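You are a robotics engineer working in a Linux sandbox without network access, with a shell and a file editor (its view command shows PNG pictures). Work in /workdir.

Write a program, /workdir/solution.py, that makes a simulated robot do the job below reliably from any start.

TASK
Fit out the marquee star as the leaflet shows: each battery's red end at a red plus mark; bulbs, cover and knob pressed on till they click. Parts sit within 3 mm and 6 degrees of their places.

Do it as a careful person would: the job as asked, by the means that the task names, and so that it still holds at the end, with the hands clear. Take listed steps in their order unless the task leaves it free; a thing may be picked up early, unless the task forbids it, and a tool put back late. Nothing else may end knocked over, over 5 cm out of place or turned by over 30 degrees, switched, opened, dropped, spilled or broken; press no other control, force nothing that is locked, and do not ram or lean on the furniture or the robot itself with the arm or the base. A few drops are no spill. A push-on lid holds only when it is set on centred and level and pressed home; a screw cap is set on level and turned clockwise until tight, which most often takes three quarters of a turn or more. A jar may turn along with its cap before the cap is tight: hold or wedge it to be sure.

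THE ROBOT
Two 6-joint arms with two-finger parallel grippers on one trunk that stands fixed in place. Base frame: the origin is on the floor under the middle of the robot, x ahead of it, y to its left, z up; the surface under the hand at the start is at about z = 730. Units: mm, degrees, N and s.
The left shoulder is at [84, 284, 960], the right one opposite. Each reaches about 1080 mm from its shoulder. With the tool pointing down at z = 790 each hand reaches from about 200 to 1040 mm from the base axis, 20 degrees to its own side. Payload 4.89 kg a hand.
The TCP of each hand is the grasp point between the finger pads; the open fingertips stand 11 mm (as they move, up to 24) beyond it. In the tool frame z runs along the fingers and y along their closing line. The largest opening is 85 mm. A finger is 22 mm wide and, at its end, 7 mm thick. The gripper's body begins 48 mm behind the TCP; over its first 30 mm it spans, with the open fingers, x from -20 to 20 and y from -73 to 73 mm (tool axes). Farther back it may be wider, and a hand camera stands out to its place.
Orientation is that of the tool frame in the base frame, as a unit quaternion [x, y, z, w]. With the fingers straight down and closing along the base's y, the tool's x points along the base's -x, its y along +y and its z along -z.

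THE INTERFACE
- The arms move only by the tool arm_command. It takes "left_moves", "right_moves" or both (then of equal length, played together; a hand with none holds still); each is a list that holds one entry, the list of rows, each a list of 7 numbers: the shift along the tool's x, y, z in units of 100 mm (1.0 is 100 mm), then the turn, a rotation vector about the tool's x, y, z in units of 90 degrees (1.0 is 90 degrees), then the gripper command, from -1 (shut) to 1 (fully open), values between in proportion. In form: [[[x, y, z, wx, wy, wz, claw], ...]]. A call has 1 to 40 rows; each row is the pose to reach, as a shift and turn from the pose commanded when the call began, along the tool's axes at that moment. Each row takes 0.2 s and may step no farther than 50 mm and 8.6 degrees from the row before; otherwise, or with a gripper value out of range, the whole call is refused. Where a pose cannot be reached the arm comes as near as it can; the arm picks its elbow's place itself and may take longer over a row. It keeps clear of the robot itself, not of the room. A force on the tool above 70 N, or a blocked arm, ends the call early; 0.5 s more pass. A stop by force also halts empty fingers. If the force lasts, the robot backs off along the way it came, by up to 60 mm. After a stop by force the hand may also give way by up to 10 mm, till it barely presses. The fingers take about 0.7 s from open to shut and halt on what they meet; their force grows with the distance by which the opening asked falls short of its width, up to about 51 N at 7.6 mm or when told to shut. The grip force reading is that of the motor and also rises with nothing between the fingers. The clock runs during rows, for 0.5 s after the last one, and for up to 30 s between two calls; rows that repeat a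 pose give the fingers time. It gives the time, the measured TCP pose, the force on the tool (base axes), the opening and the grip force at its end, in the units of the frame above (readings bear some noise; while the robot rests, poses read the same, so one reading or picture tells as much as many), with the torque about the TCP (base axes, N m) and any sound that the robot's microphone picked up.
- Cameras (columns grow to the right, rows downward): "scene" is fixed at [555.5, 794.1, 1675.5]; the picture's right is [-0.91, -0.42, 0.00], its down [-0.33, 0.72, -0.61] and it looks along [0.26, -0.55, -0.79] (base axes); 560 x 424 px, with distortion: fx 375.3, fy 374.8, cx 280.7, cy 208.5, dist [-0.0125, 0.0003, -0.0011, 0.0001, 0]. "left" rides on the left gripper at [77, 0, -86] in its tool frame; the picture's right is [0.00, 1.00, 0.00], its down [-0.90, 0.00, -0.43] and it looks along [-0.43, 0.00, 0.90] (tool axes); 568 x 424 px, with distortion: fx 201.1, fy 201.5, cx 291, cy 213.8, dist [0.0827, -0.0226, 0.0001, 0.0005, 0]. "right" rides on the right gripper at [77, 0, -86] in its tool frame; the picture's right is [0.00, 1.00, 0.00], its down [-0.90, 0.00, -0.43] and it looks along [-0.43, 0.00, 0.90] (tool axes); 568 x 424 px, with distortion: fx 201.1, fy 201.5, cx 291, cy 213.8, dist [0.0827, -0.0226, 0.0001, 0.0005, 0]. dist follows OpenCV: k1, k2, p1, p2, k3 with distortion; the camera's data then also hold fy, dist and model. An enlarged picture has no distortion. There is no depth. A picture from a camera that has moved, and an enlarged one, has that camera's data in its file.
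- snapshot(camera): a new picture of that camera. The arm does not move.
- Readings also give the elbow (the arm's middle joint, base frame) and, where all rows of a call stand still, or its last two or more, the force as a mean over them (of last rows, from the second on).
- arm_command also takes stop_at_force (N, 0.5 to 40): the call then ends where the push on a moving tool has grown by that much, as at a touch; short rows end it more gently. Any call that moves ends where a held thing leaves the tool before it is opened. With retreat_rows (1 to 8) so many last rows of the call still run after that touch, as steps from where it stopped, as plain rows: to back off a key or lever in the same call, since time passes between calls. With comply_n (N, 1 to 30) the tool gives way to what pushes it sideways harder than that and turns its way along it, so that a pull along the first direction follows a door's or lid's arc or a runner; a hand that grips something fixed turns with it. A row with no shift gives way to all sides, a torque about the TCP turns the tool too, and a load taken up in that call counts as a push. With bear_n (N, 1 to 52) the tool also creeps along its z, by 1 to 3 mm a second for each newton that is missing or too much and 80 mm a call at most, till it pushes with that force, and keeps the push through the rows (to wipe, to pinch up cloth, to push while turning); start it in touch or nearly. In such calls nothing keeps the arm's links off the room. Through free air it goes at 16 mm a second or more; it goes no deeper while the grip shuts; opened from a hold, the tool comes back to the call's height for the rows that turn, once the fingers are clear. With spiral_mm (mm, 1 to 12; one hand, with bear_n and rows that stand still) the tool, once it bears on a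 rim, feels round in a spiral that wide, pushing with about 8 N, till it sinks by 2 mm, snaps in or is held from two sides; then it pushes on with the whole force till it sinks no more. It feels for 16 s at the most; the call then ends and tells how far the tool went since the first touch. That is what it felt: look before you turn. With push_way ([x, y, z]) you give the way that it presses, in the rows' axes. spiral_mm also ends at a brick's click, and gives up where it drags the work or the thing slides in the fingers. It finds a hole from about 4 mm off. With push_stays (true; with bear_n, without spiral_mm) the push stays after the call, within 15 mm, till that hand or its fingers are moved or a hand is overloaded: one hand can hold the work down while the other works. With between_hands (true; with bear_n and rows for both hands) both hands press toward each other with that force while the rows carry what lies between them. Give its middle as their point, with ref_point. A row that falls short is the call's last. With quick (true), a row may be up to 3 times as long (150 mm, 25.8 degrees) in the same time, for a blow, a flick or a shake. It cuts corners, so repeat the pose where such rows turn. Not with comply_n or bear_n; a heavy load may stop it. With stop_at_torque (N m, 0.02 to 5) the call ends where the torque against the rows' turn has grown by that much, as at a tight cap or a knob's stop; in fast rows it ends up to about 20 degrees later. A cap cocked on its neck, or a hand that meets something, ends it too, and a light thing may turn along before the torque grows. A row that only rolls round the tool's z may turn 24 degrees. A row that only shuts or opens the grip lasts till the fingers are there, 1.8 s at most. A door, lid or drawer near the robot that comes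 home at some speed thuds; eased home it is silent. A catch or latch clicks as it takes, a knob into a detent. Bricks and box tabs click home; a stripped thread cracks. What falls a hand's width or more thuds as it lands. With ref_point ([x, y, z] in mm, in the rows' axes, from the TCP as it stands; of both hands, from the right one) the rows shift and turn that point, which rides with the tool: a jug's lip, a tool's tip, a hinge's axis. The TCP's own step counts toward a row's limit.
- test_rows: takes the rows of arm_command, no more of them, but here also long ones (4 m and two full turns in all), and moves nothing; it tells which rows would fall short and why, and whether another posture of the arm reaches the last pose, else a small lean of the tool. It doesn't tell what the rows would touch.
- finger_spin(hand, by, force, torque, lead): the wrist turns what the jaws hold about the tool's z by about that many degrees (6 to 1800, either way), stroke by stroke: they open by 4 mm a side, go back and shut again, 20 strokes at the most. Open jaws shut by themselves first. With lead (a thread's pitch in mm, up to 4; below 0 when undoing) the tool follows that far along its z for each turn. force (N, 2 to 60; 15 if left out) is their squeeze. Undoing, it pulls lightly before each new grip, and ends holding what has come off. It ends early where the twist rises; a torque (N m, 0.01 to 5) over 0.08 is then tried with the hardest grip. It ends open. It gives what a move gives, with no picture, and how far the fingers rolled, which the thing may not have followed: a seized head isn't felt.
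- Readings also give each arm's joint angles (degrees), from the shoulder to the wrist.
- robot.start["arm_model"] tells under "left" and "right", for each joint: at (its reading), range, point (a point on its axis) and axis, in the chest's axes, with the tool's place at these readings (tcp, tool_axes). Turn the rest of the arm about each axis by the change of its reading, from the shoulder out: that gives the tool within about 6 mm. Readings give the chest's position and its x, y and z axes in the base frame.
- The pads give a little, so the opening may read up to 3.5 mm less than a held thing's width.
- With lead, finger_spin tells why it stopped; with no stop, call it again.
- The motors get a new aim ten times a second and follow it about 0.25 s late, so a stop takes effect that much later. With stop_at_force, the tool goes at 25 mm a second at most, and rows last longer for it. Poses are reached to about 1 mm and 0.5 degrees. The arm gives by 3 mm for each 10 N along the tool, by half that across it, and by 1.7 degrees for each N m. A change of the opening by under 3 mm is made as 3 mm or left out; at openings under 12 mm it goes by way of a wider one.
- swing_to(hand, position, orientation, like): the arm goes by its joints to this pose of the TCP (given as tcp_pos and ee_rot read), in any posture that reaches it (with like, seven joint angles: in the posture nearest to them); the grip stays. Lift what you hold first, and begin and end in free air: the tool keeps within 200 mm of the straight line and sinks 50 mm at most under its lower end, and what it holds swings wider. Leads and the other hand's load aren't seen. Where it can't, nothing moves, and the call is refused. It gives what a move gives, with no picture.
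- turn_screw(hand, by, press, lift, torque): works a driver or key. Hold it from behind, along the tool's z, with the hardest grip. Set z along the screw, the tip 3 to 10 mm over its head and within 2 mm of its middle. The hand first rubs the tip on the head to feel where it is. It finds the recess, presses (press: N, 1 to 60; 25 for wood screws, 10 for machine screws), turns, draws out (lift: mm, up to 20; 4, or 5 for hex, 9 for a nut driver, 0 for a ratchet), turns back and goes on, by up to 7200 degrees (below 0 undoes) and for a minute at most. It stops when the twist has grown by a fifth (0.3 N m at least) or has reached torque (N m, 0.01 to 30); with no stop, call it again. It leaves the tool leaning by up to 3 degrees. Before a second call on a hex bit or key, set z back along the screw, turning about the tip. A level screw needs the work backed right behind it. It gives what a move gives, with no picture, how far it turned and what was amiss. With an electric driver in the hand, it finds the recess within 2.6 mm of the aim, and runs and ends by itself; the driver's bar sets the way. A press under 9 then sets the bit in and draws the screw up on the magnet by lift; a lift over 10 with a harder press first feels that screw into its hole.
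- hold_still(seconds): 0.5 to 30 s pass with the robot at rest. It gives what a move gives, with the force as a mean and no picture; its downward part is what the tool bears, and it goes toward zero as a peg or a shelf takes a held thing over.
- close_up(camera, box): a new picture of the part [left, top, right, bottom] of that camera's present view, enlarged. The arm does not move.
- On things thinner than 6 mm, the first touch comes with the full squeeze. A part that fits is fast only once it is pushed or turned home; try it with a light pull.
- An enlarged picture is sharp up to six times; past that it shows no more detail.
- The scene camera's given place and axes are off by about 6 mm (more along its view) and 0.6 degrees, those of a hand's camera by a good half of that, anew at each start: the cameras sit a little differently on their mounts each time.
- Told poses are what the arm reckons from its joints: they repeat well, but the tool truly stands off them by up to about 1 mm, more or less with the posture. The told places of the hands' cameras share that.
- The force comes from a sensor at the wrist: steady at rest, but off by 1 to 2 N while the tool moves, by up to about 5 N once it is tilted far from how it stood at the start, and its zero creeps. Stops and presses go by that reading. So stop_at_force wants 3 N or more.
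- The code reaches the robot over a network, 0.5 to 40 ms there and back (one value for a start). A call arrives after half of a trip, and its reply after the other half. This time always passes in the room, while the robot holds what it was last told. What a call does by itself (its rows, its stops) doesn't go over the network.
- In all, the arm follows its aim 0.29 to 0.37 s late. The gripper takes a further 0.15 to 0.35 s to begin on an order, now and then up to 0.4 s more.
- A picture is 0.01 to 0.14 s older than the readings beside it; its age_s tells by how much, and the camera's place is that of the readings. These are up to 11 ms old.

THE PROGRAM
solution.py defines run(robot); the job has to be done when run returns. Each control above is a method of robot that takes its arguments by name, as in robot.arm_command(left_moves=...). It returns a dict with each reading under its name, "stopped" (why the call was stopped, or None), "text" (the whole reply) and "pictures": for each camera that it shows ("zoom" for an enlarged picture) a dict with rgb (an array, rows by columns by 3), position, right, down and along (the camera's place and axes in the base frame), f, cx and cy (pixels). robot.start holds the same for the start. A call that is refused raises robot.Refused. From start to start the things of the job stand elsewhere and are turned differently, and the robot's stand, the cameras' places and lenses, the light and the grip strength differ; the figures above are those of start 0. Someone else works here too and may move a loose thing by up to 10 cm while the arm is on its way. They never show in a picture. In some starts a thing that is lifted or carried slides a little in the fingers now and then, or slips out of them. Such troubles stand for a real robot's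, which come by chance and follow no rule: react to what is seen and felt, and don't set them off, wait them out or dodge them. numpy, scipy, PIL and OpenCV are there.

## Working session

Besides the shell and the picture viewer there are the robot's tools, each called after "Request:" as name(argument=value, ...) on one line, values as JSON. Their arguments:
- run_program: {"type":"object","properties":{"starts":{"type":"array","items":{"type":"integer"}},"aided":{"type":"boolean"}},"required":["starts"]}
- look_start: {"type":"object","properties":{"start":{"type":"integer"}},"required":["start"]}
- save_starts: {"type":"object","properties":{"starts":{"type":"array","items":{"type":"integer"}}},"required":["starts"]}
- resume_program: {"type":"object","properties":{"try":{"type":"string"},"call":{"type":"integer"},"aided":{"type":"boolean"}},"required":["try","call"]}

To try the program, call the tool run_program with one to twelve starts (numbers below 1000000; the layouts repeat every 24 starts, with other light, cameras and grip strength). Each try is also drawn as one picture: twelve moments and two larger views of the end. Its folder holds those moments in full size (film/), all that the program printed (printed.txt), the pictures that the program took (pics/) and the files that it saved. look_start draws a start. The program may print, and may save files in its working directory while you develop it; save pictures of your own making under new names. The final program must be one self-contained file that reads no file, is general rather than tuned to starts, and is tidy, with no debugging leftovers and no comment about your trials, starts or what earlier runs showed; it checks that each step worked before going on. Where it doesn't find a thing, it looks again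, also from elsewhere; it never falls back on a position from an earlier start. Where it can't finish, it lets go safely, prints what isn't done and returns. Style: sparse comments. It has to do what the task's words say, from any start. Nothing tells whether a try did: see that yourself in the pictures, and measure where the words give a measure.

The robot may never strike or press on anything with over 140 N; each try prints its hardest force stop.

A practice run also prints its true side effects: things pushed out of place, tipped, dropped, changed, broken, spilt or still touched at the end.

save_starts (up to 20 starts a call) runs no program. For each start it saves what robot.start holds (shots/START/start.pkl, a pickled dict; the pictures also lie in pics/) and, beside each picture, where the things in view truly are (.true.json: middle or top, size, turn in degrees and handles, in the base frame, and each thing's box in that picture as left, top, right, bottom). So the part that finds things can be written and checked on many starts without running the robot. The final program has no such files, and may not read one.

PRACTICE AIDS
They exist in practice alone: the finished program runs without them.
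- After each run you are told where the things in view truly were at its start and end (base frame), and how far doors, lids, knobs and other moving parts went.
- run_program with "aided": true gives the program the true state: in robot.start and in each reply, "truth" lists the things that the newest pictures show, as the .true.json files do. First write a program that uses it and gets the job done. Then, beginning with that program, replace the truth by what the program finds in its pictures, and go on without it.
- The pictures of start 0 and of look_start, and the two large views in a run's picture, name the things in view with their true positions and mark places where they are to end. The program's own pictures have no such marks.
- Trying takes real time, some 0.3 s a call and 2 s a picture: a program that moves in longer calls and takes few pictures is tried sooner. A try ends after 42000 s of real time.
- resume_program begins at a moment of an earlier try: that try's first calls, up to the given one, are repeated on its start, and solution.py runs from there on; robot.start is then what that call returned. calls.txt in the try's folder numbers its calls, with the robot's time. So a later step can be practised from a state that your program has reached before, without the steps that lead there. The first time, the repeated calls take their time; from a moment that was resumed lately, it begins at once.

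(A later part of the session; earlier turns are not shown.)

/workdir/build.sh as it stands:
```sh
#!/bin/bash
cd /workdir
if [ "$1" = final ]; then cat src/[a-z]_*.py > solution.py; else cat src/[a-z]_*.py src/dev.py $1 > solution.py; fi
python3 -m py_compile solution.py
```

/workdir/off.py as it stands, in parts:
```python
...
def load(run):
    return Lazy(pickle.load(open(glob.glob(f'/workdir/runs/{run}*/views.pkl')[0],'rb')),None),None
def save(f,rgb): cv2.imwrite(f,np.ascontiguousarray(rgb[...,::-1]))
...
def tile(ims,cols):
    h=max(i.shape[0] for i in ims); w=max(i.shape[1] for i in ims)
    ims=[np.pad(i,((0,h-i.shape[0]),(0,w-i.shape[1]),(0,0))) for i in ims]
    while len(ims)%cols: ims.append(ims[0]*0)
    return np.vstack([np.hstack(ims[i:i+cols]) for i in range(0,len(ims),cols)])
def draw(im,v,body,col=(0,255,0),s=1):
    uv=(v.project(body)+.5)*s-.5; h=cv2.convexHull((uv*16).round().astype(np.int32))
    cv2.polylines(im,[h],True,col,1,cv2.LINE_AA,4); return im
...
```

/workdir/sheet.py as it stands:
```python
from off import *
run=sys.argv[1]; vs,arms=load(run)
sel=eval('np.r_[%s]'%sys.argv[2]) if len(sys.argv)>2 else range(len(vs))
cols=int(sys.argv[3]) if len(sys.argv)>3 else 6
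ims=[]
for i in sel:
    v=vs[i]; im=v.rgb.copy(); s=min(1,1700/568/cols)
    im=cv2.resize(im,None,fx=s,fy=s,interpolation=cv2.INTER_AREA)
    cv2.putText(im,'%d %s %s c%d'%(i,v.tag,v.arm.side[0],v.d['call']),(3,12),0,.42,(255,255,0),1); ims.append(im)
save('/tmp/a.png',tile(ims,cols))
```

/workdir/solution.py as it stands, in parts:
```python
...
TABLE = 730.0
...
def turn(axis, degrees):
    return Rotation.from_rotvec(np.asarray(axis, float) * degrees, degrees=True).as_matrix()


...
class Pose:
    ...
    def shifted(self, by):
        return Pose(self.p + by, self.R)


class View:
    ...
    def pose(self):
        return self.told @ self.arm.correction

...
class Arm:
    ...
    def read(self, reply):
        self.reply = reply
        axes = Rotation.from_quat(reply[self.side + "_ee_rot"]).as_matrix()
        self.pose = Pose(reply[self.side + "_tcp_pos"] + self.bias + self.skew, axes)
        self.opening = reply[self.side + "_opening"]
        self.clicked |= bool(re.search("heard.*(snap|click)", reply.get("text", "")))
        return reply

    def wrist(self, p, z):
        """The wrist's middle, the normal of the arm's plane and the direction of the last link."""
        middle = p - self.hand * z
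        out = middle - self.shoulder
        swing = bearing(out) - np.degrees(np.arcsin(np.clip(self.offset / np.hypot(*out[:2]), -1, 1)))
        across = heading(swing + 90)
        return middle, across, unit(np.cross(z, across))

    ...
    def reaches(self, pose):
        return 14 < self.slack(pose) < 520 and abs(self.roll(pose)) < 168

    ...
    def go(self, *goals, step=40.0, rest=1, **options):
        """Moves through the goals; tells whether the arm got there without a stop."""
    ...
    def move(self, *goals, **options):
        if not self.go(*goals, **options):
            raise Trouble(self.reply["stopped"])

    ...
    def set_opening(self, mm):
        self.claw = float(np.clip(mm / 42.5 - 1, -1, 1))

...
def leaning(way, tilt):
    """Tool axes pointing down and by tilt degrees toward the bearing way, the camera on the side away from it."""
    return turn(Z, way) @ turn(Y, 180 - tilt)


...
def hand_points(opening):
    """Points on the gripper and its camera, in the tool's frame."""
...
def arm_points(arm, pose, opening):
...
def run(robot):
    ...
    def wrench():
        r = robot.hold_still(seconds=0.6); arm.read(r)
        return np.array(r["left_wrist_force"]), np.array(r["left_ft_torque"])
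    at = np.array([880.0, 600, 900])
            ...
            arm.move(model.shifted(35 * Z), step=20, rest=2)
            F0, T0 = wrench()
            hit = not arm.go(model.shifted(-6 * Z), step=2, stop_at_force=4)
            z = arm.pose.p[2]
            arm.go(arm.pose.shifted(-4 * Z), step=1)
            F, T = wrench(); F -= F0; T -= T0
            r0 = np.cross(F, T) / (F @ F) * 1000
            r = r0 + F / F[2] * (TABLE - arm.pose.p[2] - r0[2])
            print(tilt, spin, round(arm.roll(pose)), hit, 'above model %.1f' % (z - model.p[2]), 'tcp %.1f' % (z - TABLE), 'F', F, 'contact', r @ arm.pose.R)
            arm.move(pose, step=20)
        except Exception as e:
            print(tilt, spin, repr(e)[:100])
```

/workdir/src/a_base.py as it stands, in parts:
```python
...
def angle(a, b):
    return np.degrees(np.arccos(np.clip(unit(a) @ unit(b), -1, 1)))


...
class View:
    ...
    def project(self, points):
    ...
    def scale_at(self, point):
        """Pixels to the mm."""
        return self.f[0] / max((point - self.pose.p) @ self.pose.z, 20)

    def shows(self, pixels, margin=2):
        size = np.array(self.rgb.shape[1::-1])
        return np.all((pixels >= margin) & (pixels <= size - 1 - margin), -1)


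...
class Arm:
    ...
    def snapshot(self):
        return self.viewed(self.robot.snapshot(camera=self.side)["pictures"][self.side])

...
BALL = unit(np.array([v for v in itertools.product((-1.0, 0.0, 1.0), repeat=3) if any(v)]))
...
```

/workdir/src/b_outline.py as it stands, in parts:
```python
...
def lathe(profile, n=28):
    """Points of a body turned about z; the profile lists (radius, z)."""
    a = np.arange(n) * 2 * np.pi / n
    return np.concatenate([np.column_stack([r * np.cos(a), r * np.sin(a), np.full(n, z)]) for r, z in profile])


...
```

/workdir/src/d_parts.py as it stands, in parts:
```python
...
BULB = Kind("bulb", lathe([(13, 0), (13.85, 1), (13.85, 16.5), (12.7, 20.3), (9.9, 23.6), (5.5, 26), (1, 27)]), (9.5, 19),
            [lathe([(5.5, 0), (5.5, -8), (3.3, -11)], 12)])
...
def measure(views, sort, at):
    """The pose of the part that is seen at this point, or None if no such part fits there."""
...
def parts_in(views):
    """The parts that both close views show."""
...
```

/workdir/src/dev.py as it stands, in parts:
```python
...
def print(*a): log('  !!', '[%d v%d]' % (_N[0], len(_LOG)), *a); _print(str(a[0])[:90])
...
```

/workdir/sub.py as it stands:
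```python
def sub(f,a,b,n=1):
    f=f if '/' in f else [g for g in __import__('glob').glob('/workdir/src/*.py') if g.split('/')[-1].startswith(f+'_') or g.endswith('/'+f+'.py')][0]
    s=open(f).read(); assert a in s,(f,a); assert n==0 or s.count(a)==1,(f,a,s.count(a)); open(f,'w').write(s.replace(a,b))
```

Request:
run_program(starts=[7])

```text
start 7: the program ran to its end; ended at 121 s after 62 calls; force stops 0; side effects: none; picture: runs/026_start7/film.png
truly, at the start (base frame, mm): marquee star middle [799.0, 50.0, 747.0], turned -90.0 degrees; star battery middle [683.0, -228.0, 750.0], turned -87.0 degrees; star battery middle [688.0, -333.0, 750.0], turned -87.0 degrees; marquee bulb middle [842.0, -407.0, 753.0], turned -10.0 degrees; marquee bulb middle [707.0, 313.0, 753.0], turned 50.0 degrees; marquee bulb middle [801.0, -266.0, 753.0], turned -145.0 degrees; marquee bulb middle [954.0, 346.0, 744.0], turned -5.0 degrees; marquee bulb middle [873.0, -178.0, 753.0], turned 6.0 degrees; marquee bulb middle [736.0, 404.0, 753.0], turned 110.0 degrees; marquee bulb middle [803.0, -327.0, 753.0], turned 22.0 degrees; marquee bulb middle [880.0, 424.0, 753.0], turned 63.0 degrees; marquee bulb middle [927.0, -332.0, 744.0], turned -108.0 degrees; marquee bulb middle [801.0, 357.0, 753.0], turned 139.0 degrees; marquee bulb middle [905.0, 281.0, 753.0], turned 107.0 degrees; battery cover middle [643.0, 325.0, 748.0], turned 83.0 degrees; dimmer knob middle [674.0, 216.0, 739.0], turned 65.0 degrees
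truly, at the end (base frame, mm): marquee star middle [799.0, 50.0, 747.0], turned -90.0 degrees; star battery middle [683.0, -228.0, 750.0], turned -87.0 degrees; star battery middle [688.0, -333.0, 750.0], turned -87.0 degrees; marquee bulb middle [842.0, -407.0, 753.0], turned -10.0 degrees; marquee bulb middle [707.0, 313.0, 753.0], turned 50.0 degrees; marquee bulb middle [801.0, -266.0, 753.0], turned -145.0 degrees; marquee bulb middle [954.0, 346.0, 744.0], turned -5.0 degrees; marquee bulb middle [873.0, -178.0, 753.0], turned 6.0 degrees; marquee bulb middle [736.0, 404.0, 753.0], turned 110.0 degrees; marquee bulb middle [803.0, -327.0, 753.0], turned 22.0 degrees; marquee bulb middle [880.0, 424.0, 753.0], turned 63.0 degrees; marquee bulb middle [927.0, -332.0, 744.0], turned -108.0 degrees; marquee bulb middle [801.0, 357.0, 753.0], turned 139.0 degrees; marquee bulb middle [905.0, 281.0, 753.0], turned 107.0 degrees; battery cover middle [643.0, 325.0, 748.0], turned 83.0 degrees; dimmer knob middle [674.0, 216.0, 739.0], turned 65.0 degrees
55 180 -163 True above model -0.1 tcp 22.3 F [ 0.  -0.3  8.1] contact [-23.1  -7.    5.4]
65 180 Trouble('stopped in row 6 (left hand): the arm was blocked; the commanded pose is now the measured o
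75 180 -179 True above model 94.8 tcp 111.4 F [ 0.   0.  -0.7] contact [-132.4   31.2  -80.1]
85 180 Trouble('stopped in row 4 (left hand): the arm was blocked (forearm on something outside); the comma
75 135 Trouble('stopped in row 5 (left hand): the arm was blocked; the commanded pose is now the measured o
75 90 Trouble('stopped in row 6 (left hand): the arm was blocked; the commanded pose is now the measured o
85 90 Trouble('stopped in row 4 (left hand): the arm was blocked (forearm on something outside); the comma
65 90 103 True above model 22.8 tcp 63.0 F [ 0.   0.6 -0.3] contact [ 217.  -110.3  -96.1]
75 45 53 True above model 40.2 tcp 96.1 F [-0.5  0.1 -0.1] contact [ 254.4 -119.7 -639.5]
40 0 21 True above model 0.1 tcp 25.0 F [-0.6 -0.7  8.2] contact [18.7  6.1 16.8]
50 0 19 True above model 0.1 tcp 23.5 F [-0.3 -0.1  7.4] contact [ 13.9 -20.   19.9]
65 0 13 False above model 2.0 tcp 51.9 F [-0.3 -0.3 -0.9] contact [ 128.6  -65.8 -134.5]
```

```bash
cd /workdir && cat > exp/hull.py <<'E'
def run(robot):
    np.set_printoptions(precision=1, suppress=True)
    arm = Arm(robot, "left")
    arm.set_opening(36)
    def wrench():
        r = robot.hold_still(seconds=0.6); arm.read(r)
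        return np.array(r["left_wrist_force"]), np.array(r["left_ft_torque"])
    at = np.array([800.0, 545, 900])
    n = len(hand_points(36))
    for tilt, spin in ((62,180),(68,180),(75,180),(85,180),(75,150),(75,120),(75,90),(85,90),(65,90),(55,90),(75,210),(75,270)):
        best = None
        for way in range(-150, -40, 10):
            R = leaning(way, tilt) @ turn(Z, spin)
            low = (hand_points(36) @ R.T)[:, 2].min()
            model = Pose([*at[:2], TABLE - low], R)
            if arm.reaches(model) and arm.reaches(Pose(at, R)) and abs(R[:, 2] @ arm.wrist(model.p, model.z)[1]) < 0.9:
                h = arm_points(arm, model, 36)[n:, 2].min() - TABLE
                if best is None or h > best[0]: best = (h, way, model)
        if best is None or best[0] < 0:
            print(tilt, spin, 'skip', best and best[0]); continue
        h, way, model = best; pose = Pose(at, model.R)
        try:
            arm.move(pose)
            arm.move(model.shifted(35 * Z), step=20, rest=2)
            F0, T0 = wrench()
            hit = not arm.go(model.shifted(-6 * Z), step=2, stop_at_force=4)
            z = arm.pose.p[2]
            arm.go(arm.pose.shifted(-4 * Z), step=1)
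            F, T = wrench(); F -= F0; T -= T0
            r0 = np.cross(F, T) / (F @ F) * 1000
            r = r0 + F / F[2] * (TABLE - arm.pose.p[2] - r0[2])
            print(tilt, spin, way, round(h), hit, 'above model %.1f' % (z - model.p[2]), 'tcp %.1f' % (z - TABLE), 'F', F, 'contact', r @ arm.pose.R)
            arm.move(pose, step=20)
        except Exception as e:
            print(tilt, spin, repr(e)[:100])
E
cat src/[a-z]_*.py exp/hull.py > solution.py
```

```text
(no output)
```

Request:
run_program(starts=[7])

```text
start 7: the program ran to its end; ended at 162 s after 77 calls; force stops 0; side effects: none; picture: runs/027_start7/film.png
truly, at the start (base frame, mm): marquee star middle [799.0, 50.0, 747.0], turned -90.0 degrees; star battery middle [683.0, -228.0, 750.0], turned -87.0 degrees; star battery middle [688.0, -333.0, 750.0], turned -87.0 degrees; marquee bulb middle [842.0, -407.0, 753.0], turned -10.0 degrees; marquee bulb middle [707.0, 313.0, 753.0], turned 50.0 degrees; marquee bulb middle [801.0, -266.0, 753.0], turned -145.0 degrees; marquee bulb middle [954.0, 346.0, 744.0], turned -5.0 degrees; marquee bulb middle [873.0, -178.0, 753.0], turned 6.0 degrees; marquee bulb middle [736.0, 404.0, 753.0], turned 110.0 degrees; marquee bulb middle [803.0, -327.0, 753.0], turned 22.0 degrees; marquee bulb middle [880.0, 424.0, 753.0], turned 63.0 degrees; marquee bulb middle [927.0, -332.0, 744.0], turned -108.0 degrees; marquee bulb middle [801.0, 357.0, 753.0], turned 139.0 degrees; marquee bulb middle [905.0, 281.0, 753.0], turned 107.0 degrees; battery cover middle [643.0, 325.0, 748.0], turned 83.0 degrees; dimmer knob middle [674.0, 216.0, 739.0], turned 65.0 degrees
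truly, at the end (base frame, mm): marquee star middle [799.0, 50.0, 747.0], turned -90.0 degrees; star battery middle [683.0, -228.0, 750.0], turned -87.0 degrees; star battery middle [688.0, -333.0, 750.0], turned -87.0 degrees; marquee bulb middle [842.0, -407.0, 753.0], turned -10.0 degrees; marquee bulb middle [707.0, 313.0, 753.0], turned 50.0 degrees; marquee bulb middle [801.0, -266.0, 753.0], turned -145.0 degrees; marquee bulb middle [954.0, 346.0, 744.0], turned -5.0 degrees; marquee bulb middle [873.0, -178.0, 753.0], turned 6.0 degrees; marquee bulb middle [736.0, 404.0, 753.0], turned 110.0 degrees; marquee bulb middle [803.0, -327.0, 753.0], turned 22.0 degrees; marquee bulb middle [880.0, 424.0, 753.0], turned 63.0 degrees; marquee bulb middle [927.0, -332.0, 744.0], turned -108.0 degrees; marquee bulb middle [801.0, 357.0, 753.0], turned 139.0 degrees; marquee bulb middle [905.0, 281.0, 753.0], turned 107.0 degrees; battery cover middle [643.0, 325.0, 748.0], turned 83.0 degrees; dimmer knob middle [674.0, 216.0, 739.0], turned 65.0 degrees
62 180 -100 76 True above model -0.0 tcp 20.6 F [-0.1  0.1 10.2] contact [-8.6 14.1 27.7]
68 180 -100 52 True above model -0.0 tcp 18.9 F [ 0.6 -0.2 10.9] contact [-10.9  11.6  23.5]
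75 180 -90 21 True above model 13.3 tcp 29.9 F [ 0.  -3.2  6.8] contact [-52.8   2.5 -82.7]
85 180 skip -4.514140516382781
75 150 -90 37 True above model -1.0 tcp 31.1 F [ 0.  -3.   7.2] contact [-51.1 -14.1 -74.6]
75 120 -90 56 False above model -6.2 tcp 45.4 F [-0.9 -0.9  3.8] contact [-18.  -62.2 -69. ]
75 90 -90 58 False above model -6.2 tcp 47.2 F [ 0.2 -2.7  5. ] contact [  8.9 -66.  -69.3]
85 90 -90 28 True above model -5.2 tcp 59.7 F [-3.5 -3.6  8.7] contact [ 14.  -66.7 -76.1]
65 90 -100 84 False above model -6.0 tcp 34.2 F [-1.9 -1.7 10.2] contact [ -3.3 -41.8  -9.9]
55 90 -110 116 True above model -1.5 tcp 33.8 F [0.4 2.8 4.8] contact [  8.5 -30.   11.9]
75 210 -90 37 True above model -1.8 tcp 30.3 F [-2.7 -3.2  7.5] contact [-49.7  16.7 -74.9]
75 270 -90 58 False above model -5.4 tcp 48.0 F [-1.2 -1.4  4.4] contact [  4.4  67.2 -73.4]
```

```bash
cd /workdir
cat > /tmp/e.py <<'E'
from sub import sub
sub('e','''    return np.vstack([finger, finger * (1, -1, 1), camera, lathe([(41, z) for z in (-97, -125, -160, -200)], 16)])''',
'''    return np.vstack([finger, finger * (1, -1, 1), camera, lathe([(54, z) for z in (-77, -90, -108, -130, -160, -195)], 30)])''')
E
PYTHONPATH=. python3 /tmp/e.py; ./build.sh
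python3 - <<'E'
import json,glob,collections
c=collections.Counter()
for s in range(24):
    f=glob.glob(f'/workdir/shots/{s}/**/*scene*.true.json',recursive=True)[0]
    T=json.load(open(f))
    if s==0: print(json.dumps(T)[:900])
    T=T if isinstance(T,list) else T.get('things',T)
    for t in T: c[(t['name'],round(t.get('middle',[0,0,0])[2]))]+=1
print(sorted(c.items()))
E
sed -n '/== inner red/,/== inner blue/p' runs/024_start5/log.txt | cut -c1-230 | head -70
```

```text
{"time_s": 0.0, "things": [{"name": "marquee star", "centre": [799.0, 100.0, 747.0], "size": [276.0, 315.0, 34.0], "yaw": -90.0, "tilt": 0, "foot_top_z": [730.0, 764.0], "box": [259, 166, 361, 247]}, {"name": "star battery", "centre": [699.0, -145.0, 750.0], "size": [50.0, 14.0, 14.0], "yaw": -90.0, "tilt": 9, "foot_top_z": [742.0, 758.0], "box": [354, 154, 363, 167]}, {"name": "star battery", "centre": [699.0, -250.0, 750.0], "size": [50.0, 14.0, 14.0], "yaw": -90.0, "tilt": 9, "foot_top_z": [742.0, 758.0], "box": [364, 136, 371, 147]}, {"name": "marquee bulb", "centre": [861.0, -367.0, 744.0], "size": [28.0, 27.0, 38.0], "yaw": -36.0, "tilt": 90, "foot_top_z": [730.0, 757.0], "box": [331, 107, 341, 116]}, {"name": "marquee bulb", "centre": [831.0, 485.0, 753.0], "size": [28.0, 27.0, 38.0], "yaw": -111.0, "tilt": 90, "foot_top_z": [739.0, 766.0], "box": [229, 297, 241, 310]}, {"name": "
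[(('battery cover', 0), 24), (('dimmer knob', 0), 24), (('marquee bulb', 0), 264), (('marquee star', 0), 24), (('star battery', 0), 48)]
== inner red bulb [call 60, view 22]
  choose_pick v24 [ 715. -214.  753.] [-0.51  0.86  0.01] ('right', False, array([-0.01,  0.4 , -0.92]), np.float64(0.3), np.float64(5.0))
    [68] pick [-0.3 -0.7  0.2] F[0.  1.2 1.3] 
  pick v25 [0.4 0.  0. ] 98.6 27.4
  choose_rest v25 [762.  -8. 765.] [-0.06 -0.33 -0.94] -10.8
    [72] lay_down [ 0.2 -0.4 23.8] F[-0.3 -0.7 -0.9] 
  check_hold v26 [-0.   0.1  0.3 -0.  -0.7  0. ] 100.0 27.4
    [74] lay_down [0.  0.6 6. ] F[ 0.  -0.9 -0.7] 
    [75] lay_down [ 0.  -0.6  0.1] F[ 0.6 -0.6 -0.5] 
  choose_pick v28 [763. -20. 743.] [-0.18 -0.98 -0.01] ('right', True, array([ 0.15,  0.81, -0.56]), np.float64(-3.6), np.float64(3.4))
    [84] pick [-0.1  0.8 33.4] F[1.1 3.3 3.6] 
    [87] pick [ 0.3 -0.5  9.3] F[0.8 2.9 3.7] 
  pick v29 [ 0.5 -0.   0.1] 100.0 36.0
  !! [87 v29] inner red bulb: the fingers met something
    [89] t=158 find_star ['heard: thud, thud, thud, thud']
  sight_star v30 True [-0.3 -0.4 -0.4  0.1] 88.8 [805.66 101.61 729.57] -0.8664106349142012
  choose_pick v32 [763. -19. 749.] [0.04 0.08 1.  ] ('right', True, array([ 0.54, -0.07, -0.84]), np.float64(-7.2), np.float64(11.0))
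    [97] pick [-0.1  0.2 34.1] F[0.  1.4 1.7] 
  pick v33 [ 0.6 -0.6  0. ] 47.5 36.7
  !! [98 v33] inner red bulb: it is not where it was
  sight_star v34 True [-0.6 -0.2 -0.4  0. ] 92.0 [805.45 101.78 729.58] -0.8431817439217579
  choose_pick v36 [763. -20. 743.] [-0.18 -0.98  0.02] ('right', False, array([-0.  , -0.02, -1.  ]), np.float64(-2.3), np.float64(17.0))
    [109] pick [ 0.1 -0.5  0.1] F[ 0.  -0.2  0.2] 
  pick v37 [-0.2 -0.1  0. ] 100.0 27.7
  choose_rest v37 [761. -16. 763.] [-0. -0. -1.] -11.8
    [113] lay_down [ 0.3  0.7 23.9] F[ 0.3 -0.4  0.5] 
  check_hold v38 [ 0.1  0.1 -0.2 -0.  -0.  -0. ] 100.0 27.7
    [115] lay_down [ 0.4 -0.3  5.4] F[-0.1 -0.2  0.3] 
    [116] lay_down [-0.1  0.2 -0.6] F[-0.2 -0.1  0.6] 
  choose_pick v41 [708. -24. 745.] [-0.51 -0.85  0.11] ('right', True, array([ 0.44,  0.73, -0.52]), np.float64(-4.4), np.float64(5.0))
    [125] pick [ 0.7 -0.4 33.8] F[1.2 3.2 4.3] 
    [128] pick [-0.4  0.2 -0. ] F[1.  3.1 4.4] 
  pick v42 [ 0.  -0.7 -0.1] 92.8 27.7
  check_hold v43 [-0.2  0.   0.3 -0.   0.6  0. ] 95.0 27.7
  track_star v44 [ 0.4  0.3 -0.1 -0. ] 87.2 340
    [136] set_in [-0.1  0.2  8.6] F[0.3 0.8 2.4] 
  check_hold v45 [-0.2  0.   0.2 -0.   0.6  0. ] 95.0 27.7
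  track_star v46 [-0.1  0.1 -0.1 -0. ] 87.3 338
    [144] set_in [-0.3  0.2  8.8] F[-0.1  0.7  2.3] 
  check_hold v47 [-0.1  0.   0.2  0.   0.6 -0. ] 96.9 27.7
  track_star v48 [-0.  -0.1 -0.5  0. ] 87.0 340
    [152] set_in [ 0.4 -0.4  8.1] F[1.4 0.5 1.7] 
    [155] set_in [ 3.  -0.1  6.4] F[0.4 0.4 1.5] 
    [158] set_in [-2.6 -0.1  8.6] F[-0.3  0.8  2.7] 
    [161] set_in [-0.2  3.5  8.4] F[0.3 0.7 2.2] 
    [164] set_in [-0.4 -3.   8.5] F[-0.2  0.5  2.4] 
  check_hold v49 [-0.1 -0.   0.  -0.   0.5 -0. ] 93.3 27.4
  track_star v50 [ 0.2  0.2 -0.2  0. ] 86.4 342
    [172] set_in [-0.3  0.5  8.3] F[0.3 0.9 2.3] 
    [175] set_in [ 3.  -0.   2.4] F[-0.5  0.   1.6] 
    [180] touch [0.2 0.6 2.5] F[-0.1  0.7  2.5] 
    [181] bear 24 h 2.1 F[-1.4  0.6 24.8] 
    [182] bear 36 h 0.9 F[-3.4 -2.3 35.5] ['heard: snap']
== inner blue bulb [call 183, view 50]
```

```bash
cd /workdir && sed -n '76,92p' runs/024_start5/calls.txt; ./py sheet.py 024_start5 '9,10,11,18,19,20,30,34' 4
```

```text
76 136.0 s arm_command
77 138.1 s arm_command
78 140.8 s arm_command
79 140.8 s close_up
80 142.3 s arm_command
81 144.1 s arm_command
82 144.1 s close_up
83 149.1 s arm_command
84 150.7 s arm_command
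85 150.8 s close_up
86 151.8 s arm_command
87 153.8 s arm_command
88 155.2 s arm_command
89 157.6 s arm_command
90 157.6 s snapshot
91 162.2 s arm_command
92 164.2 s arm_command
```

View /tmp/a.png

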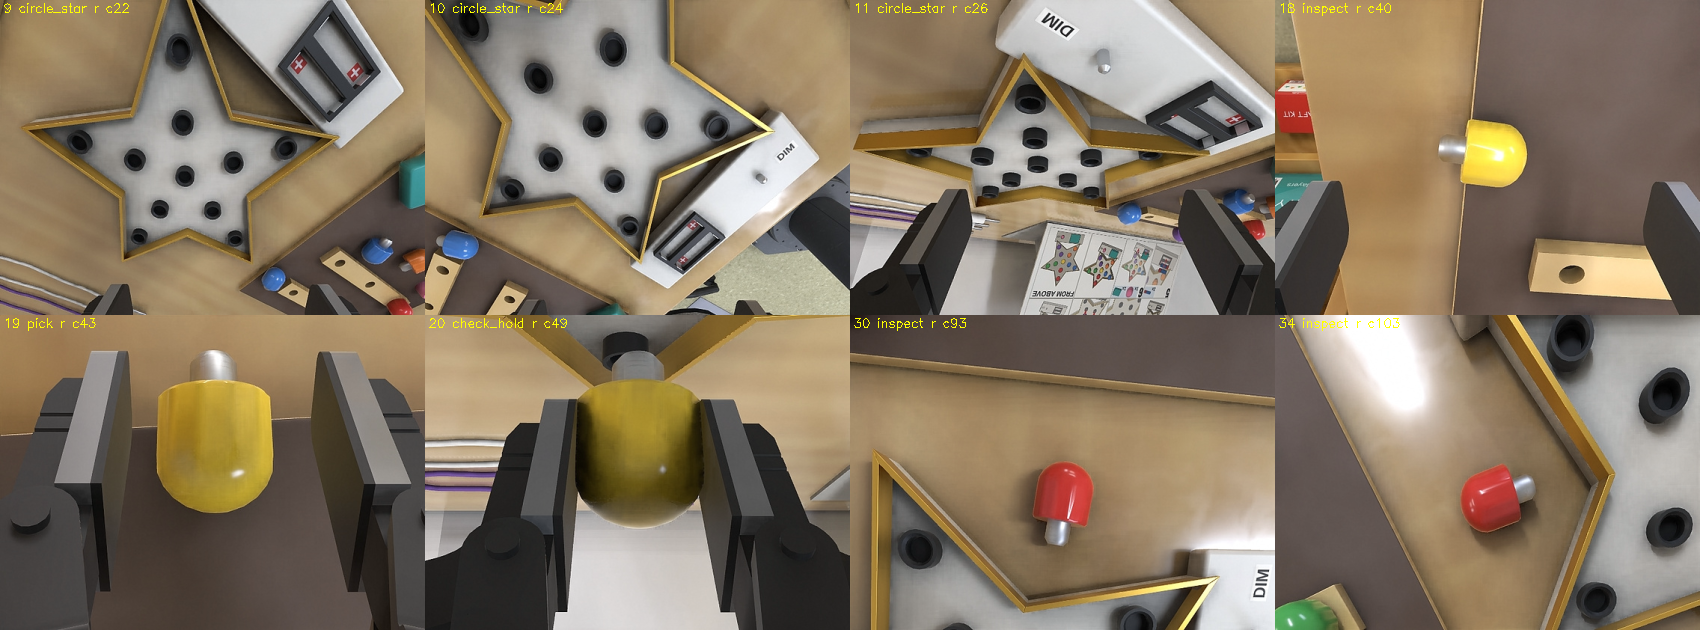

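View /workdir/runs/024_start5/film.png

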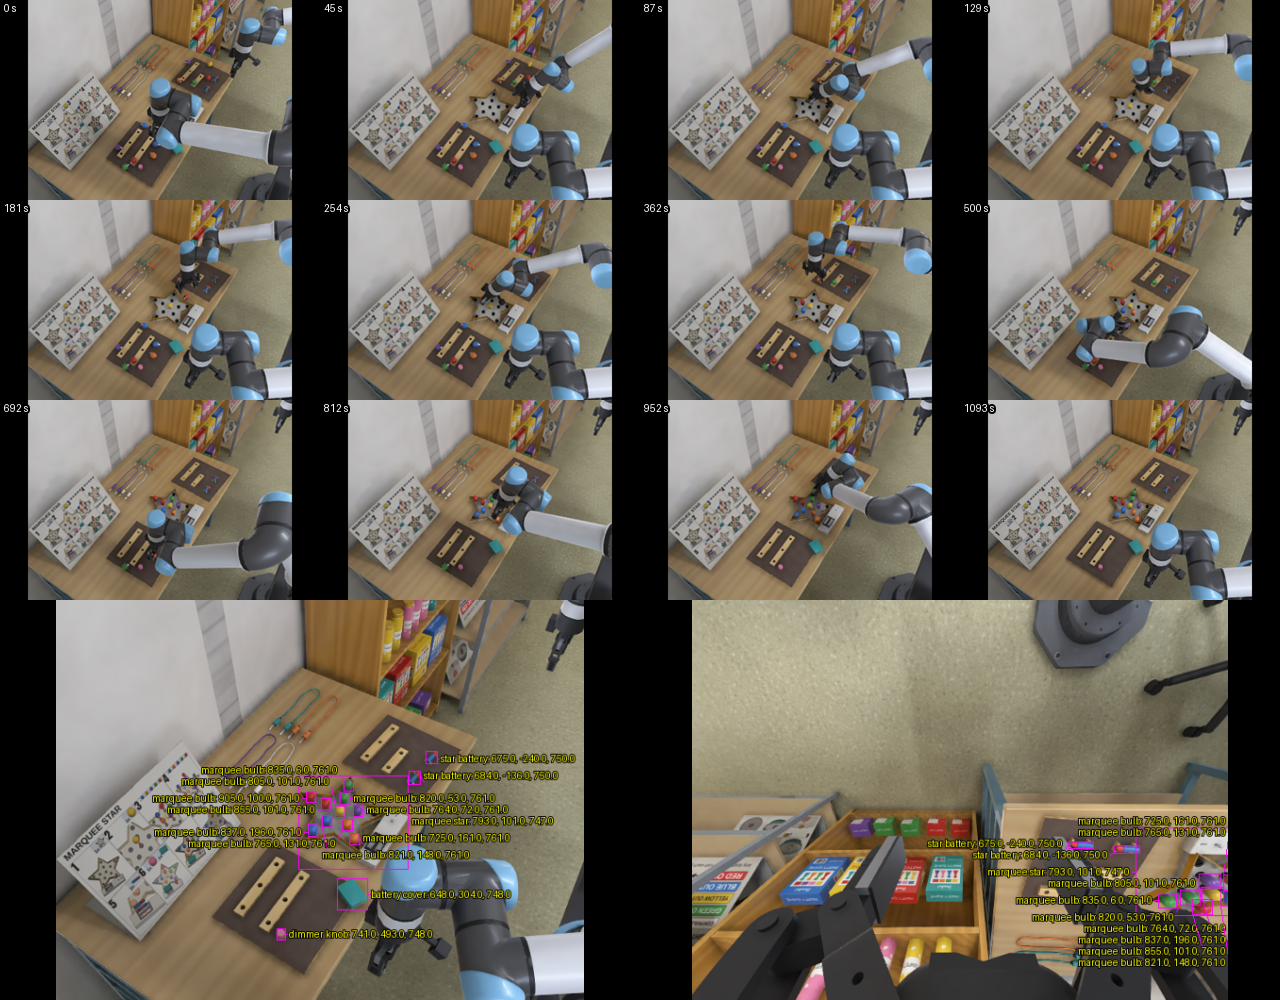

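```bash
cd /workdir && cat > /tmp/v.py <<'E'
from off import *
import glob
fs=sorted(glob.glob('/workdir/runs/024_start5/film/*.png'))[:6]
ims=[cv2.resize(cv2.imread(f)[60:230,270:460,::-1],None,fx=2.8,fy=2.8,interpolation=cv2.INTER_CUBIC) for f in fs]
save('/tmp/a.png',tile(ims,3))
E
./py /tmp/v.py; python3 - <<'E'
import json,glob
f=glob.glob(f'/workdir/shots/5/**/*scene*.true.json',recursive=True)[0]
for t in json.load(open(f))['things']: print(t['name'],t['centre'],t['yaw'],t['tilt'])
E
```

```text
marquee star [793.0, 101.0, 747.0] -91.0 0
star battery [683.0, -136.0, 750.0] -95.0 9
star battery [675.0, -240.0, 750.0] -95.0 9
marquee bulb [760.0, -337.0, 753.0] 172.0 90
marquee bulb [785.0, 485.0, 758.0] -90.0 0
marquee bulb [770.0, -133.0, 758.0] -95.0 0
marquee bulb [896.0, 466.0, 753.0] 115.0 94
marquee bulb [858.0, -104.0, 753.0] 49.0 90
marquee bulb [741.0, 347.0, 753.0] 111.0 90
marquee bulb [718.0, -220.0, 753.0] -149.0 90
marquee bulb [803.0, 531.0, 753.0] 157.0 90
marquee bulb [894.0, -274.0, 753.0] -40.0 90
marquee bulb [722.0, 408.0, 753.0] -101.0 90
marquee bulb [860.0, 284.0, 753.0] -71.0 90
battery cover [648.0, 304.0, 748.0] 154.0 0
dimmer knob [741.0, 493.0, 748.0] -1.0 0
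```

View /tmp/a.png

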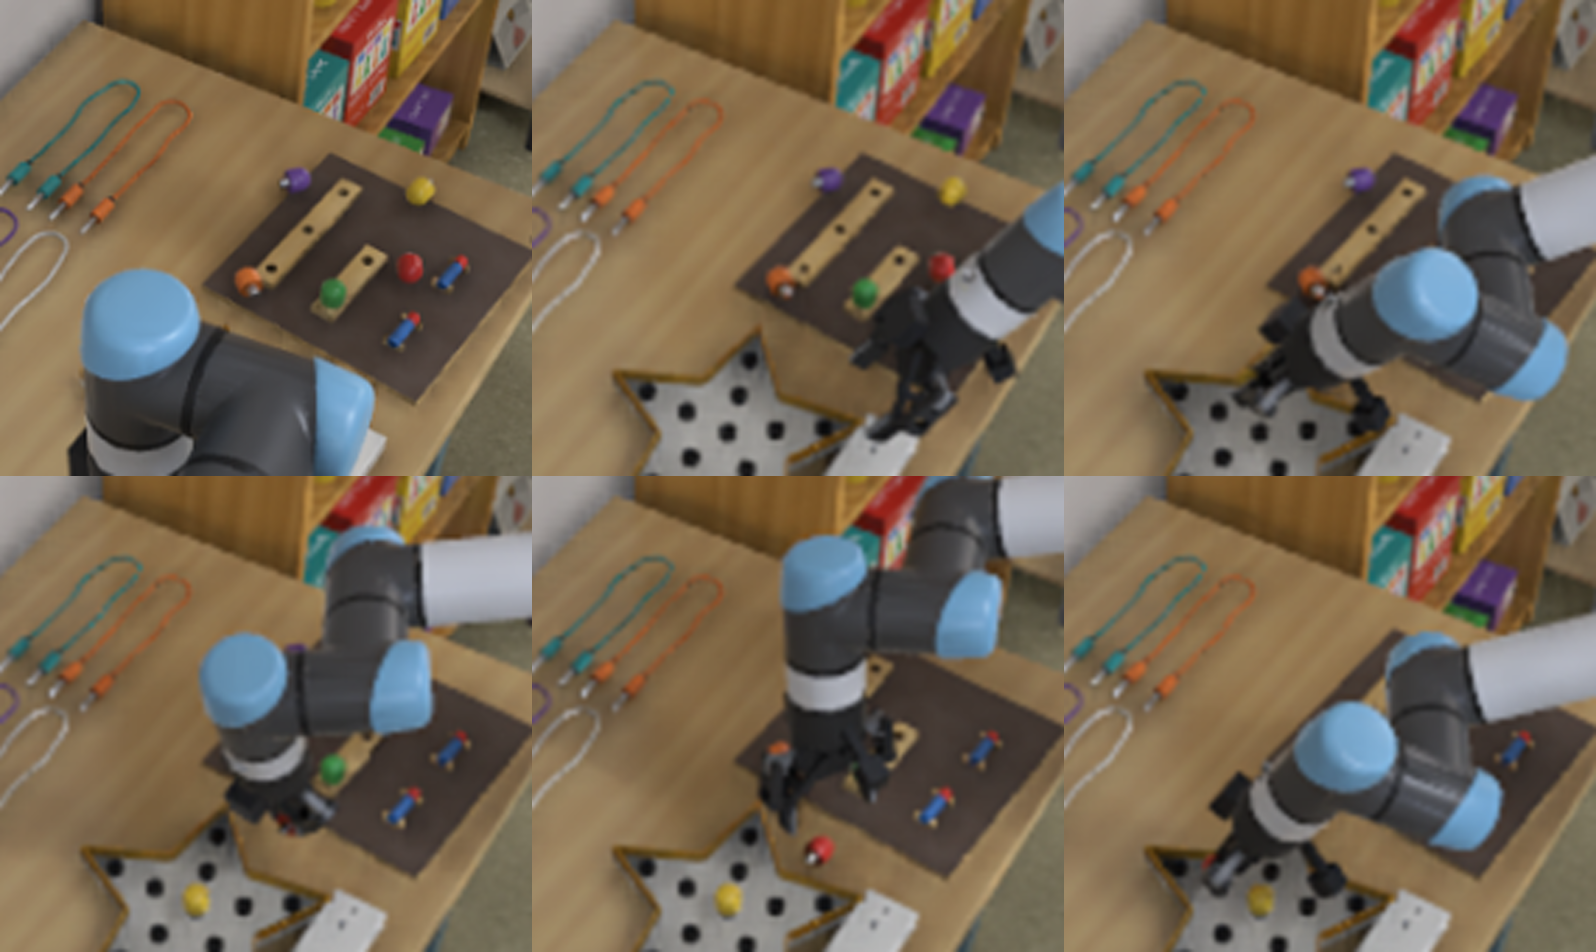

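```bash
cd /workdir && cat > solution.py <<'E'
def run(robot):
    for k in range(8):
        r=robot.snapshot(camera='scene')
        print(r['t'],[t['centre'] for t in r['truth'] if t['name']=='marquee bulb' and t['centre'][0]>780 and t['centre'][1]<-150])
        r=robot.hold_still(seconds=1.0)
        if 'heard' in r['text']: print('heard')
E
```

```text
(no output)
```

Request:
resume_program(try="024_start5", call=82, aided=true)

```text
start 5: the program crashed; ended at 144 s after 1 calls; force stops 0; side effects: none; picture: runs/028_start5/film.png
truly, at the start (base frame, mm): marquee star middle [793.0, 101.0, 747.0], turned -91.0 degrees; star battery middle [683.0, -136.0, 750.0], turned -95.0 degrees; star battery middle [675.0, -240.0, 750.0], turned -95.0 degrees; marquee bulb middle [760.0, -337.0, 753.0], turned 172.0 degrees; marquee bulb middle [785.0, 485.0, 758.0], turned -90.0 degrees; marquee bulb middle [770.0, -133.0, 758.0], turned -95.0 degrees; marquee bulb middle [896.0, 466.0, 753.0], turned 115.0 degrees; marquee bulb middle [858.0, -104.0, 753.0], turned 49.0 degrees; marquee bulb middle [741.0, 347.0, 753.0], turned 111.0 degrees; marquee bulb middle [718.0, -220.0, 753.0], turned -149.0 degrees; marquee bulb middle [803.0, 531.0, 753.0], turned 157.0 degrees; marquee bulb middle [894.0, -274.0, 753.0], turned -40.0 degrees; marquee bulb middle [722.0, 408.0, 753.0], turned -101.0 degrees; marquee bulb middle [860.0, 284.0, 753.0], turned -71.0 degrees; battery cover middle [648.0, 304.0, 748.0], turned 154.0 degrees; dimmer knob middle [741.0, 493.0, 748.0], turned -1.0 degrees
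truly, at the end (base frame, mm): marquee star middle [793.0, 101.0, 747.0], turned -91.0 degrees; star battery middle [683.0, -136.0, 750.0], turned -95.0 degrees; star battery middle [675.0, -240.0, 750.0], turned -95.0 degrees; marquee bulb middle [805.0, 101.0, 761.0], turned 86.0 degrees; marquee bulb middle [785.0, 485.0, 758.0], turned -90.0 degrees; marquee bulb middle [770.0, -133.0, 758.0], turned -95.0 degrees; marquee bulb middle [896.0, 466.0, 753.0], turned 115.0 degrees; marquee bulb middle [858.0, -104.0, 753.0], turned 49.0 degrees; marquee bulb middle [741.0, 347.0, 753.0], turned 111.0 degrees; marquee bulb middle [764.0, -16.0, 744.0], turned -10.0 degrees; marquee bulb middle [803.0, 531.0, 753.0], turned 157.0 degrees; marquee bulb middle [894.0, -274.0, 753.0], turned -40.0 degrees; marquee bulb middle [722.0, 408.0, 753.0], turned -101.0 degrees; marquee bulb middle [860.0, 284.0, 753.0], turned -71.0 degrees; battery cover middle [648.0, 304.0, 748.0], turned 154.0 degrees; dimmer knob middle [741.0, 493.0, 748.0], turned -1.0 degrees
Traceback (most recent call last):
  File "solution.py", line 4, in run
    print(r['t'],[t['centre'] for t in r['truth'] if t['name']=='marquee bulb' and t['centre'][0]>780 and t['centre'][1]<-150])
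          ~^^^^^
KeyError: 't'
```

Request:
resume_program(try="024_start5", call=83, aided=true)

```text
start 5: the program crashed; ended at 149 s after 1 calls; force stops 0; side effects: none; picture: runs/029_start5/film.png
truly, at the start (base frame, mm): marquee star middle [793.0, 101.0, 747.0], turned -91.0 degrees; star battery middle [683.0, -136.0, 750.0], turned -95.0 degrees; star battery middle [675.0, -240.0, 750.0], turned -95.0 degrees; marquee bulb middle [760.0, -337.0, 753.0], turned 172.0 degrees; marquee bulb middle [785.0, 485.0, 758.0], turned -90.0 degrees; marquee bulb middle [770.0, -133.0, 758.0], turned -95.0 degrees; marquee bulb middle [896.0, 466.0, 753.0], turned 115.0 degrees; marquee bulb middle [858.0, -104.0, 753.0], turned 49.0 degrees; marquee bulb middle [741.0, 347.0, 753.0], turned 111.0 degrees; marquee bulb middle [718.0, -220.0, 753.0], turned -149.0 degrees; marquee bulb middle [803.0, 531.0, 753.0], turned 157.0 degrees; marquee bulb middle [894.0, -274.0, 753.0], turned -40.0 degrees; marquee bulb middle [722.0, 408.0, 753.0], turned -101.0 degrees; marquee bulb middle [860.0, 284.0, 753.0], turned -71.0 degrees; battery cover middle [648.0, 304.0, 748.0], turned 154.0 degrees; dimmer knob middle [741.0, 493.0, 748.0], turned -1.0 degrees
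truly, at the end (base frame, mm): marquee star middle [793.0, 101.0, 747.0], turned -91.0 degrees; star battery middle [683.0, -136.0, 750.0], turned -95.0 degrees; star battery middle [675.0, -240.0, 750.0], turned -95.0 degrees; marquee bulb middle [805.0, 101.0, 761.0], turned 86.0 degrees; marquee bulb middle [785.0, 485.0, 758.0], turned -90.0 degrees; marquee bulb middle [770.0, -133.0, 758.0], turned -95.0 degrees; marquee bulb middle [896.0, 466.0, 753.0], turned 115.0 degrees; marquee bulb middle [858.0, -104.0, 753.0], turned 49.0 degrees; marquee bulb middle [741.0, 347.0, 753.0], turned 111.0 degrees; marquee bulb middle [764.0, -16.0, 744.0], turned -10.0 degrees; marquee bulb middle [803.0, 531.0, 753.0], turned 157.0 degrees; marquee bulb middle [894.0, -274.0, 753.0], turned -40.0 degrees; marquee bulb middle [722.0, 408.0, 753.0], turned -101.0 degrees; marquee bulb middle [860.0, 284.0, 753.0], turned -71.0 degrees; battery cover middle [648.0, 304.0, 748.0], turned 154.0 degrees; dimmer knob middle [741.0, 493.0, 748.0], turned -1.0 degrees
Traceback (most recent call last):
  File "solution.py", line 4, in run
    print(r['t'],[t['centre'] for t in r['truth'] if t['name']=='marquee bulb' and t['centre'][0]>780 and t['centre'][1]<-150])
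          ~^^^^^
KeyError: 't'
```

```bash
cd /workdir && cat > solution.py <<'E'
def run(robot):
    for k in range(6):
        r=robot.snapshot(camera='scene')
        print([t['centre'] for t in r['truth'] if t['name']=='marquee bulb' and t['centre'][1]<-90])
        r=robot.hold_still(seconds=0.7)
        print(r['t'],'heard' in r['text'])
E
```

```text
(no output)
```

Request:
resume_program(try="024_start5", call=87, aided=true)

```text
start 5: the program ran to its end; ended at 161 s after 12 calls; force stops 0; side effects: star bulb2 is still touched; picture: runs/030_start5/film.png
truly, at the start (base frame, mm): marquee star middle [793.0, 101.0, 747.0], turned -91.0 degrees; star battery middle [683.0, -136.0, 750.0], turned -95.0 degrees; star battery middle [675.0, -240.0, 750.0], turned -95.0 degrees; marquee bulb middle [760.0, -337.0, 753.0], turned 172.0 degrees; marquee bulb middle [785.0, 485.0, 758.0], turned -90.0 degrees; marquee bulb middle [770.0, -133.0, 758.0], turned -95.0 degrees; marquee bulb middle [896.0, 466.0, 753.0], turned 115.0 degrees; marquee bulb middle [858.0, -104.0, 753.0], turned 49.0 degrees; marquee bulb middle [741.0, 347.0, 753.0], turned 111.0 degrees; marquee bulb middle [718.0, -220.0, 753.0], turned -149.0 degrees; marquee bulb middle [803.0, 531.0, 753.0], turned 157.0 degrees; marquee bulb middle [894.0, -274.0, 753.0], turned -40.0 degrees; marquee bulb middle [722.0, 408.0, 753.0], turned -101.0 degrees; marquee bulb middle [860.0, 284.0, 753.0], turned -71.0 degrees; battery cover middle [648.0, 304.0, 748.0], turned 154.0 degrees; dimmer knob middle [741.0, 493.0, 748.0], turned -1.0 degrees
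truly, at the end (base frame, mm): marquee star middle [793.0, 101.0, 747.0], turned -91.0 degrees; star battery middle [684.0, -136.0, 750.0], turned -95.0 degrees; star battery middle [675.0, -240.0, 750.0], turned -95.0 degrees; marquee bulb middle [805.0, 101.0, 761.0], turned 86.0 degrees; marquee bulb middle [785.0, 485.0, 758.0], turned -90.0 degrees; marquee bulb middle [772.0, -134.0, 758.0], turned -93.0 degrees; marquee bulb middle [896.0, 466.0, 753.0], turned 115.0 degrees; marquee bulb middle [859.0, -104.0, 753.0], turned 49.0 degrees; marquee bulb middle [741.0, 347.0, 753.0], turned 111.0 degrees; marquee bulb middle [764.0, -16.0, 744.0], turned -10.0 degrees; marquee bulb middle [803.0, 531.0, 753.0], turned 157.0 degrees; marquee bulb middle [722.0, 408.0, 753.0], turned -101.0 degrees; marquee bulb middle [860.0, 284.0, 753.0], turned -71.0 degrees; battery cover middle [648.0, 304.0, 748.0], turned 154.0 degrees; dimmer knob middle [741.0, 493.0, 748.0], turned -1.0 degrees; right bulb board middle [759.0, -207.0, 739.0], turned -95.0 degrees
[[772.0, -134.0, 758.0], [859.0, -104.0, 753.0], [974.0, -308.0, 745.0]]
155.0 False
[[772.0, -134.0, 758.0], [859.0, -104.0, 753.0], [1045.0, -400.0, 744.0]]
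156.2 True
[[772.0, -134.0, 758.0], [859.0, -104.0, 753.0]]
157.4 False
[[772.0, -134.0, 758.0], [859.0, -104.0, 753.0]]
158.6 False
[[772.0, -134.0, 758.0], [859.0, -104.0, 753.0]]
159.8 False
[[772.0, -134.0, 758.0], [859.0, -104.0, 753.0]]
161.1 False
```

```bash
cd /workdir && ./build.sh
cat > bench.py <<'E'
from off import *
import time,os
def truth(s):
    f=glob.glob(f'/workdir/shots/{s%24}/**/*scene*.true.json',recursive=True)[0]
    return json.load(open(f))['things']
def cases(runs):
    for run in runs:
        s=int(run.split('start')[1]); vs,_=load(run); T=truth(s)
        for i in range(len(vs)-1):
            a,b=vs.ds[i],vs.ds[i+1]
            if a['tag']==b['tag']=='inspect' and b['call']-a['call']>1 and (i+2==len(vs) or vs.ds[i+2]['tag']!='inspect'):
                yield run,i,vs[i:i+2],T
if __name__=='__main__':
  for run,i,views,T in cases(sys.argv[1:]):
    for part in parts_in(views):
        if part.kind is not BULB: continue
        if not all(v.shows(v.project(part.at+17*BALL)).all() for v in views): continue
        t=min((t for t in T if t['name']=='marquee bulb'),key=lambda t:np.linalg.norm(np.array(t['centre'])-part.at))
        if np.linalg.norm(np.array(t['centre'])-part.at)>9: continue
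        t0=time.time(); pose=measure(views,part.sort,part.at); dt=time.time()-t0
        ax=turn(Z,t['yaw']-90)@turn(Y,t['tilt'])@Z
        if pose is None: print(run,i,part.paints,'NONE',t['centre'],t['tilt']); continue
        print(run,i,part.paints[0],t['centre'],t['tilt'],'ang %.1f'%angle(ax,pose.z),'d',np.round(pose([0,0,8])-t['centre'],1),'%.1fs'%dt,flush=True)
E
(./py bench.py 024_start1 024_start2 024_start3 024_start5 > /tmp/b1.txt 2>&1 &); ./py bench.py 024_start6 024_start7 024_start9 024_start10 > /tmp/b2.txt 2>&1; sleep 20; cat /tmp/b1.txt /tmp/b2.txt | wc -l; cat /tmp/b1.txt /tmp/b2.txt | python3 -c "
import sys,re,numpy as np
A=[]
for l in sys.stdin:
    m=re.search(r'ang ([\d.]+)',l)
    if not m or float(m[1])>3.5: print(l.strip())
    if m: A.append(float(m[1]))
print(np.percentile(A,[50,75,90,95]))"
```

```text
78
024_start3 17 yellow [849.0, -438.0, 744.0] 90 ang 179.6 d [-0.9  0.4  0.6] 0.1s
024_start3 120 green [839.0, 526.0, 745.0] 115 ang 55.4 d [-1.   0.2  0.2] 0.1s
024_start5 80 red [785.0, 485.0, 758.0] 0 ang 5.1 d [0.9 1.2 0.1] 0.1s
024_start5 80 green [803.0, 531.0, 753.0] 90 ang 3.7 d [ 0.3  0.5 -0.3] 0.2s
024_start6 54 green [760.0, -208.0, 758.0] 0 ang 4.4 d [0.3 1.5 0.3] 0.1s
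024_start6 79 orange [866.0, -198.0, 753.0] 97 ang 6.3 d [-0.4  1.5  0.1] 0.2s
024_start9 26 red [837.0, -226.0, 754.0] 99 ang 16.7 d [ 0.1  0.9 -0.8] 0.2s
024_start10 40 orange [1051.0, -133.0, 744.0] 90 ang 89.1 d [-4.  -2.2  1.4] 0.2s
[0.9  1.55 3.35 7.86]
```

```bash
cd /workdir && cat > /tmp/v.py <<'E'
from bench import *
ims=[]
for run,i,at in [('024_start3',17,(849,-438,744)),('024_start3',22,(821,-439,744)),('024_start3',120,(839,526,745)),('024_start9',26,(837,-226,754)),('024_start10',40,(1051,-133,744)),('024_start5',30,(763,-19,744)),('024_start5',39,(708,-24,744)),('024_start6',79,(866,-198,753))]:
    vs,_=load(run); views=vs[i:i+2]
    part=min(parts_in(views),key=lambda p:np.linalg.norm(p.at-at)); pose=measure(views,part.sort,part.at)
    print(run,i,[v.tag for v in views],part.at,pose and pose.z)
    for v in views:
        s=170/(56*v.scale_at(part.at))*1.2; im=cv2.resize(v.rgb,None,fx=s,fy=s,interpolation=cv2.INTER_CUBIC)
        if pose:
            for p in BULB.pieces: draw(im,v,pose(p),s=s)
        u,w=(v.project(part.at)*s).astype(int); im=np.pad(im,((102,102),(102,102),(0,0)))
        ims.append(im[w:w+204,u:u+204])
save('/tmp/a.png',cv2.resize(tile(ims,4),None,fx=1.5,fy=1.5))
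E
./py /tmp/v.py
```

```text
024_start3 17 ['inspect', 'inspect'] [ 851.13 -437.32  748.51] [1.   0.07 0.01]
024_start3 22 ['inspect', 'inspect'] [ 819.33 -440.52  745.47] [-0.07  0.24  0.97]
024_start3 120 ['inspect', 'inspect'] [833.09 527.62 747.42] [-0.84  0.37 -0.4 ]
024_start9 26 ['inspect', 'inspect'] [ 841.7  -224.68  756.62] [0.99 0.09 0.13]
024_start10 40 ['inspect', 'inspect'] [1047.52 -135.26  750.56] [-0.01 -0.01  1.  ]
024_start5 30 ['inspect', 'inspect'] [763.09 -19.54 748.64] [-0.17 -0.98  0.01]
024_start5 39 ['inspect', 'inspect'] [708.17 -23.95 744.52] [-0.5  -0.86  0.13]
024_start6 79 ['inspect', 'inspect'] [ 870.64 -197.92  753.36] [ 0.99 -0.16 -0.01]
```

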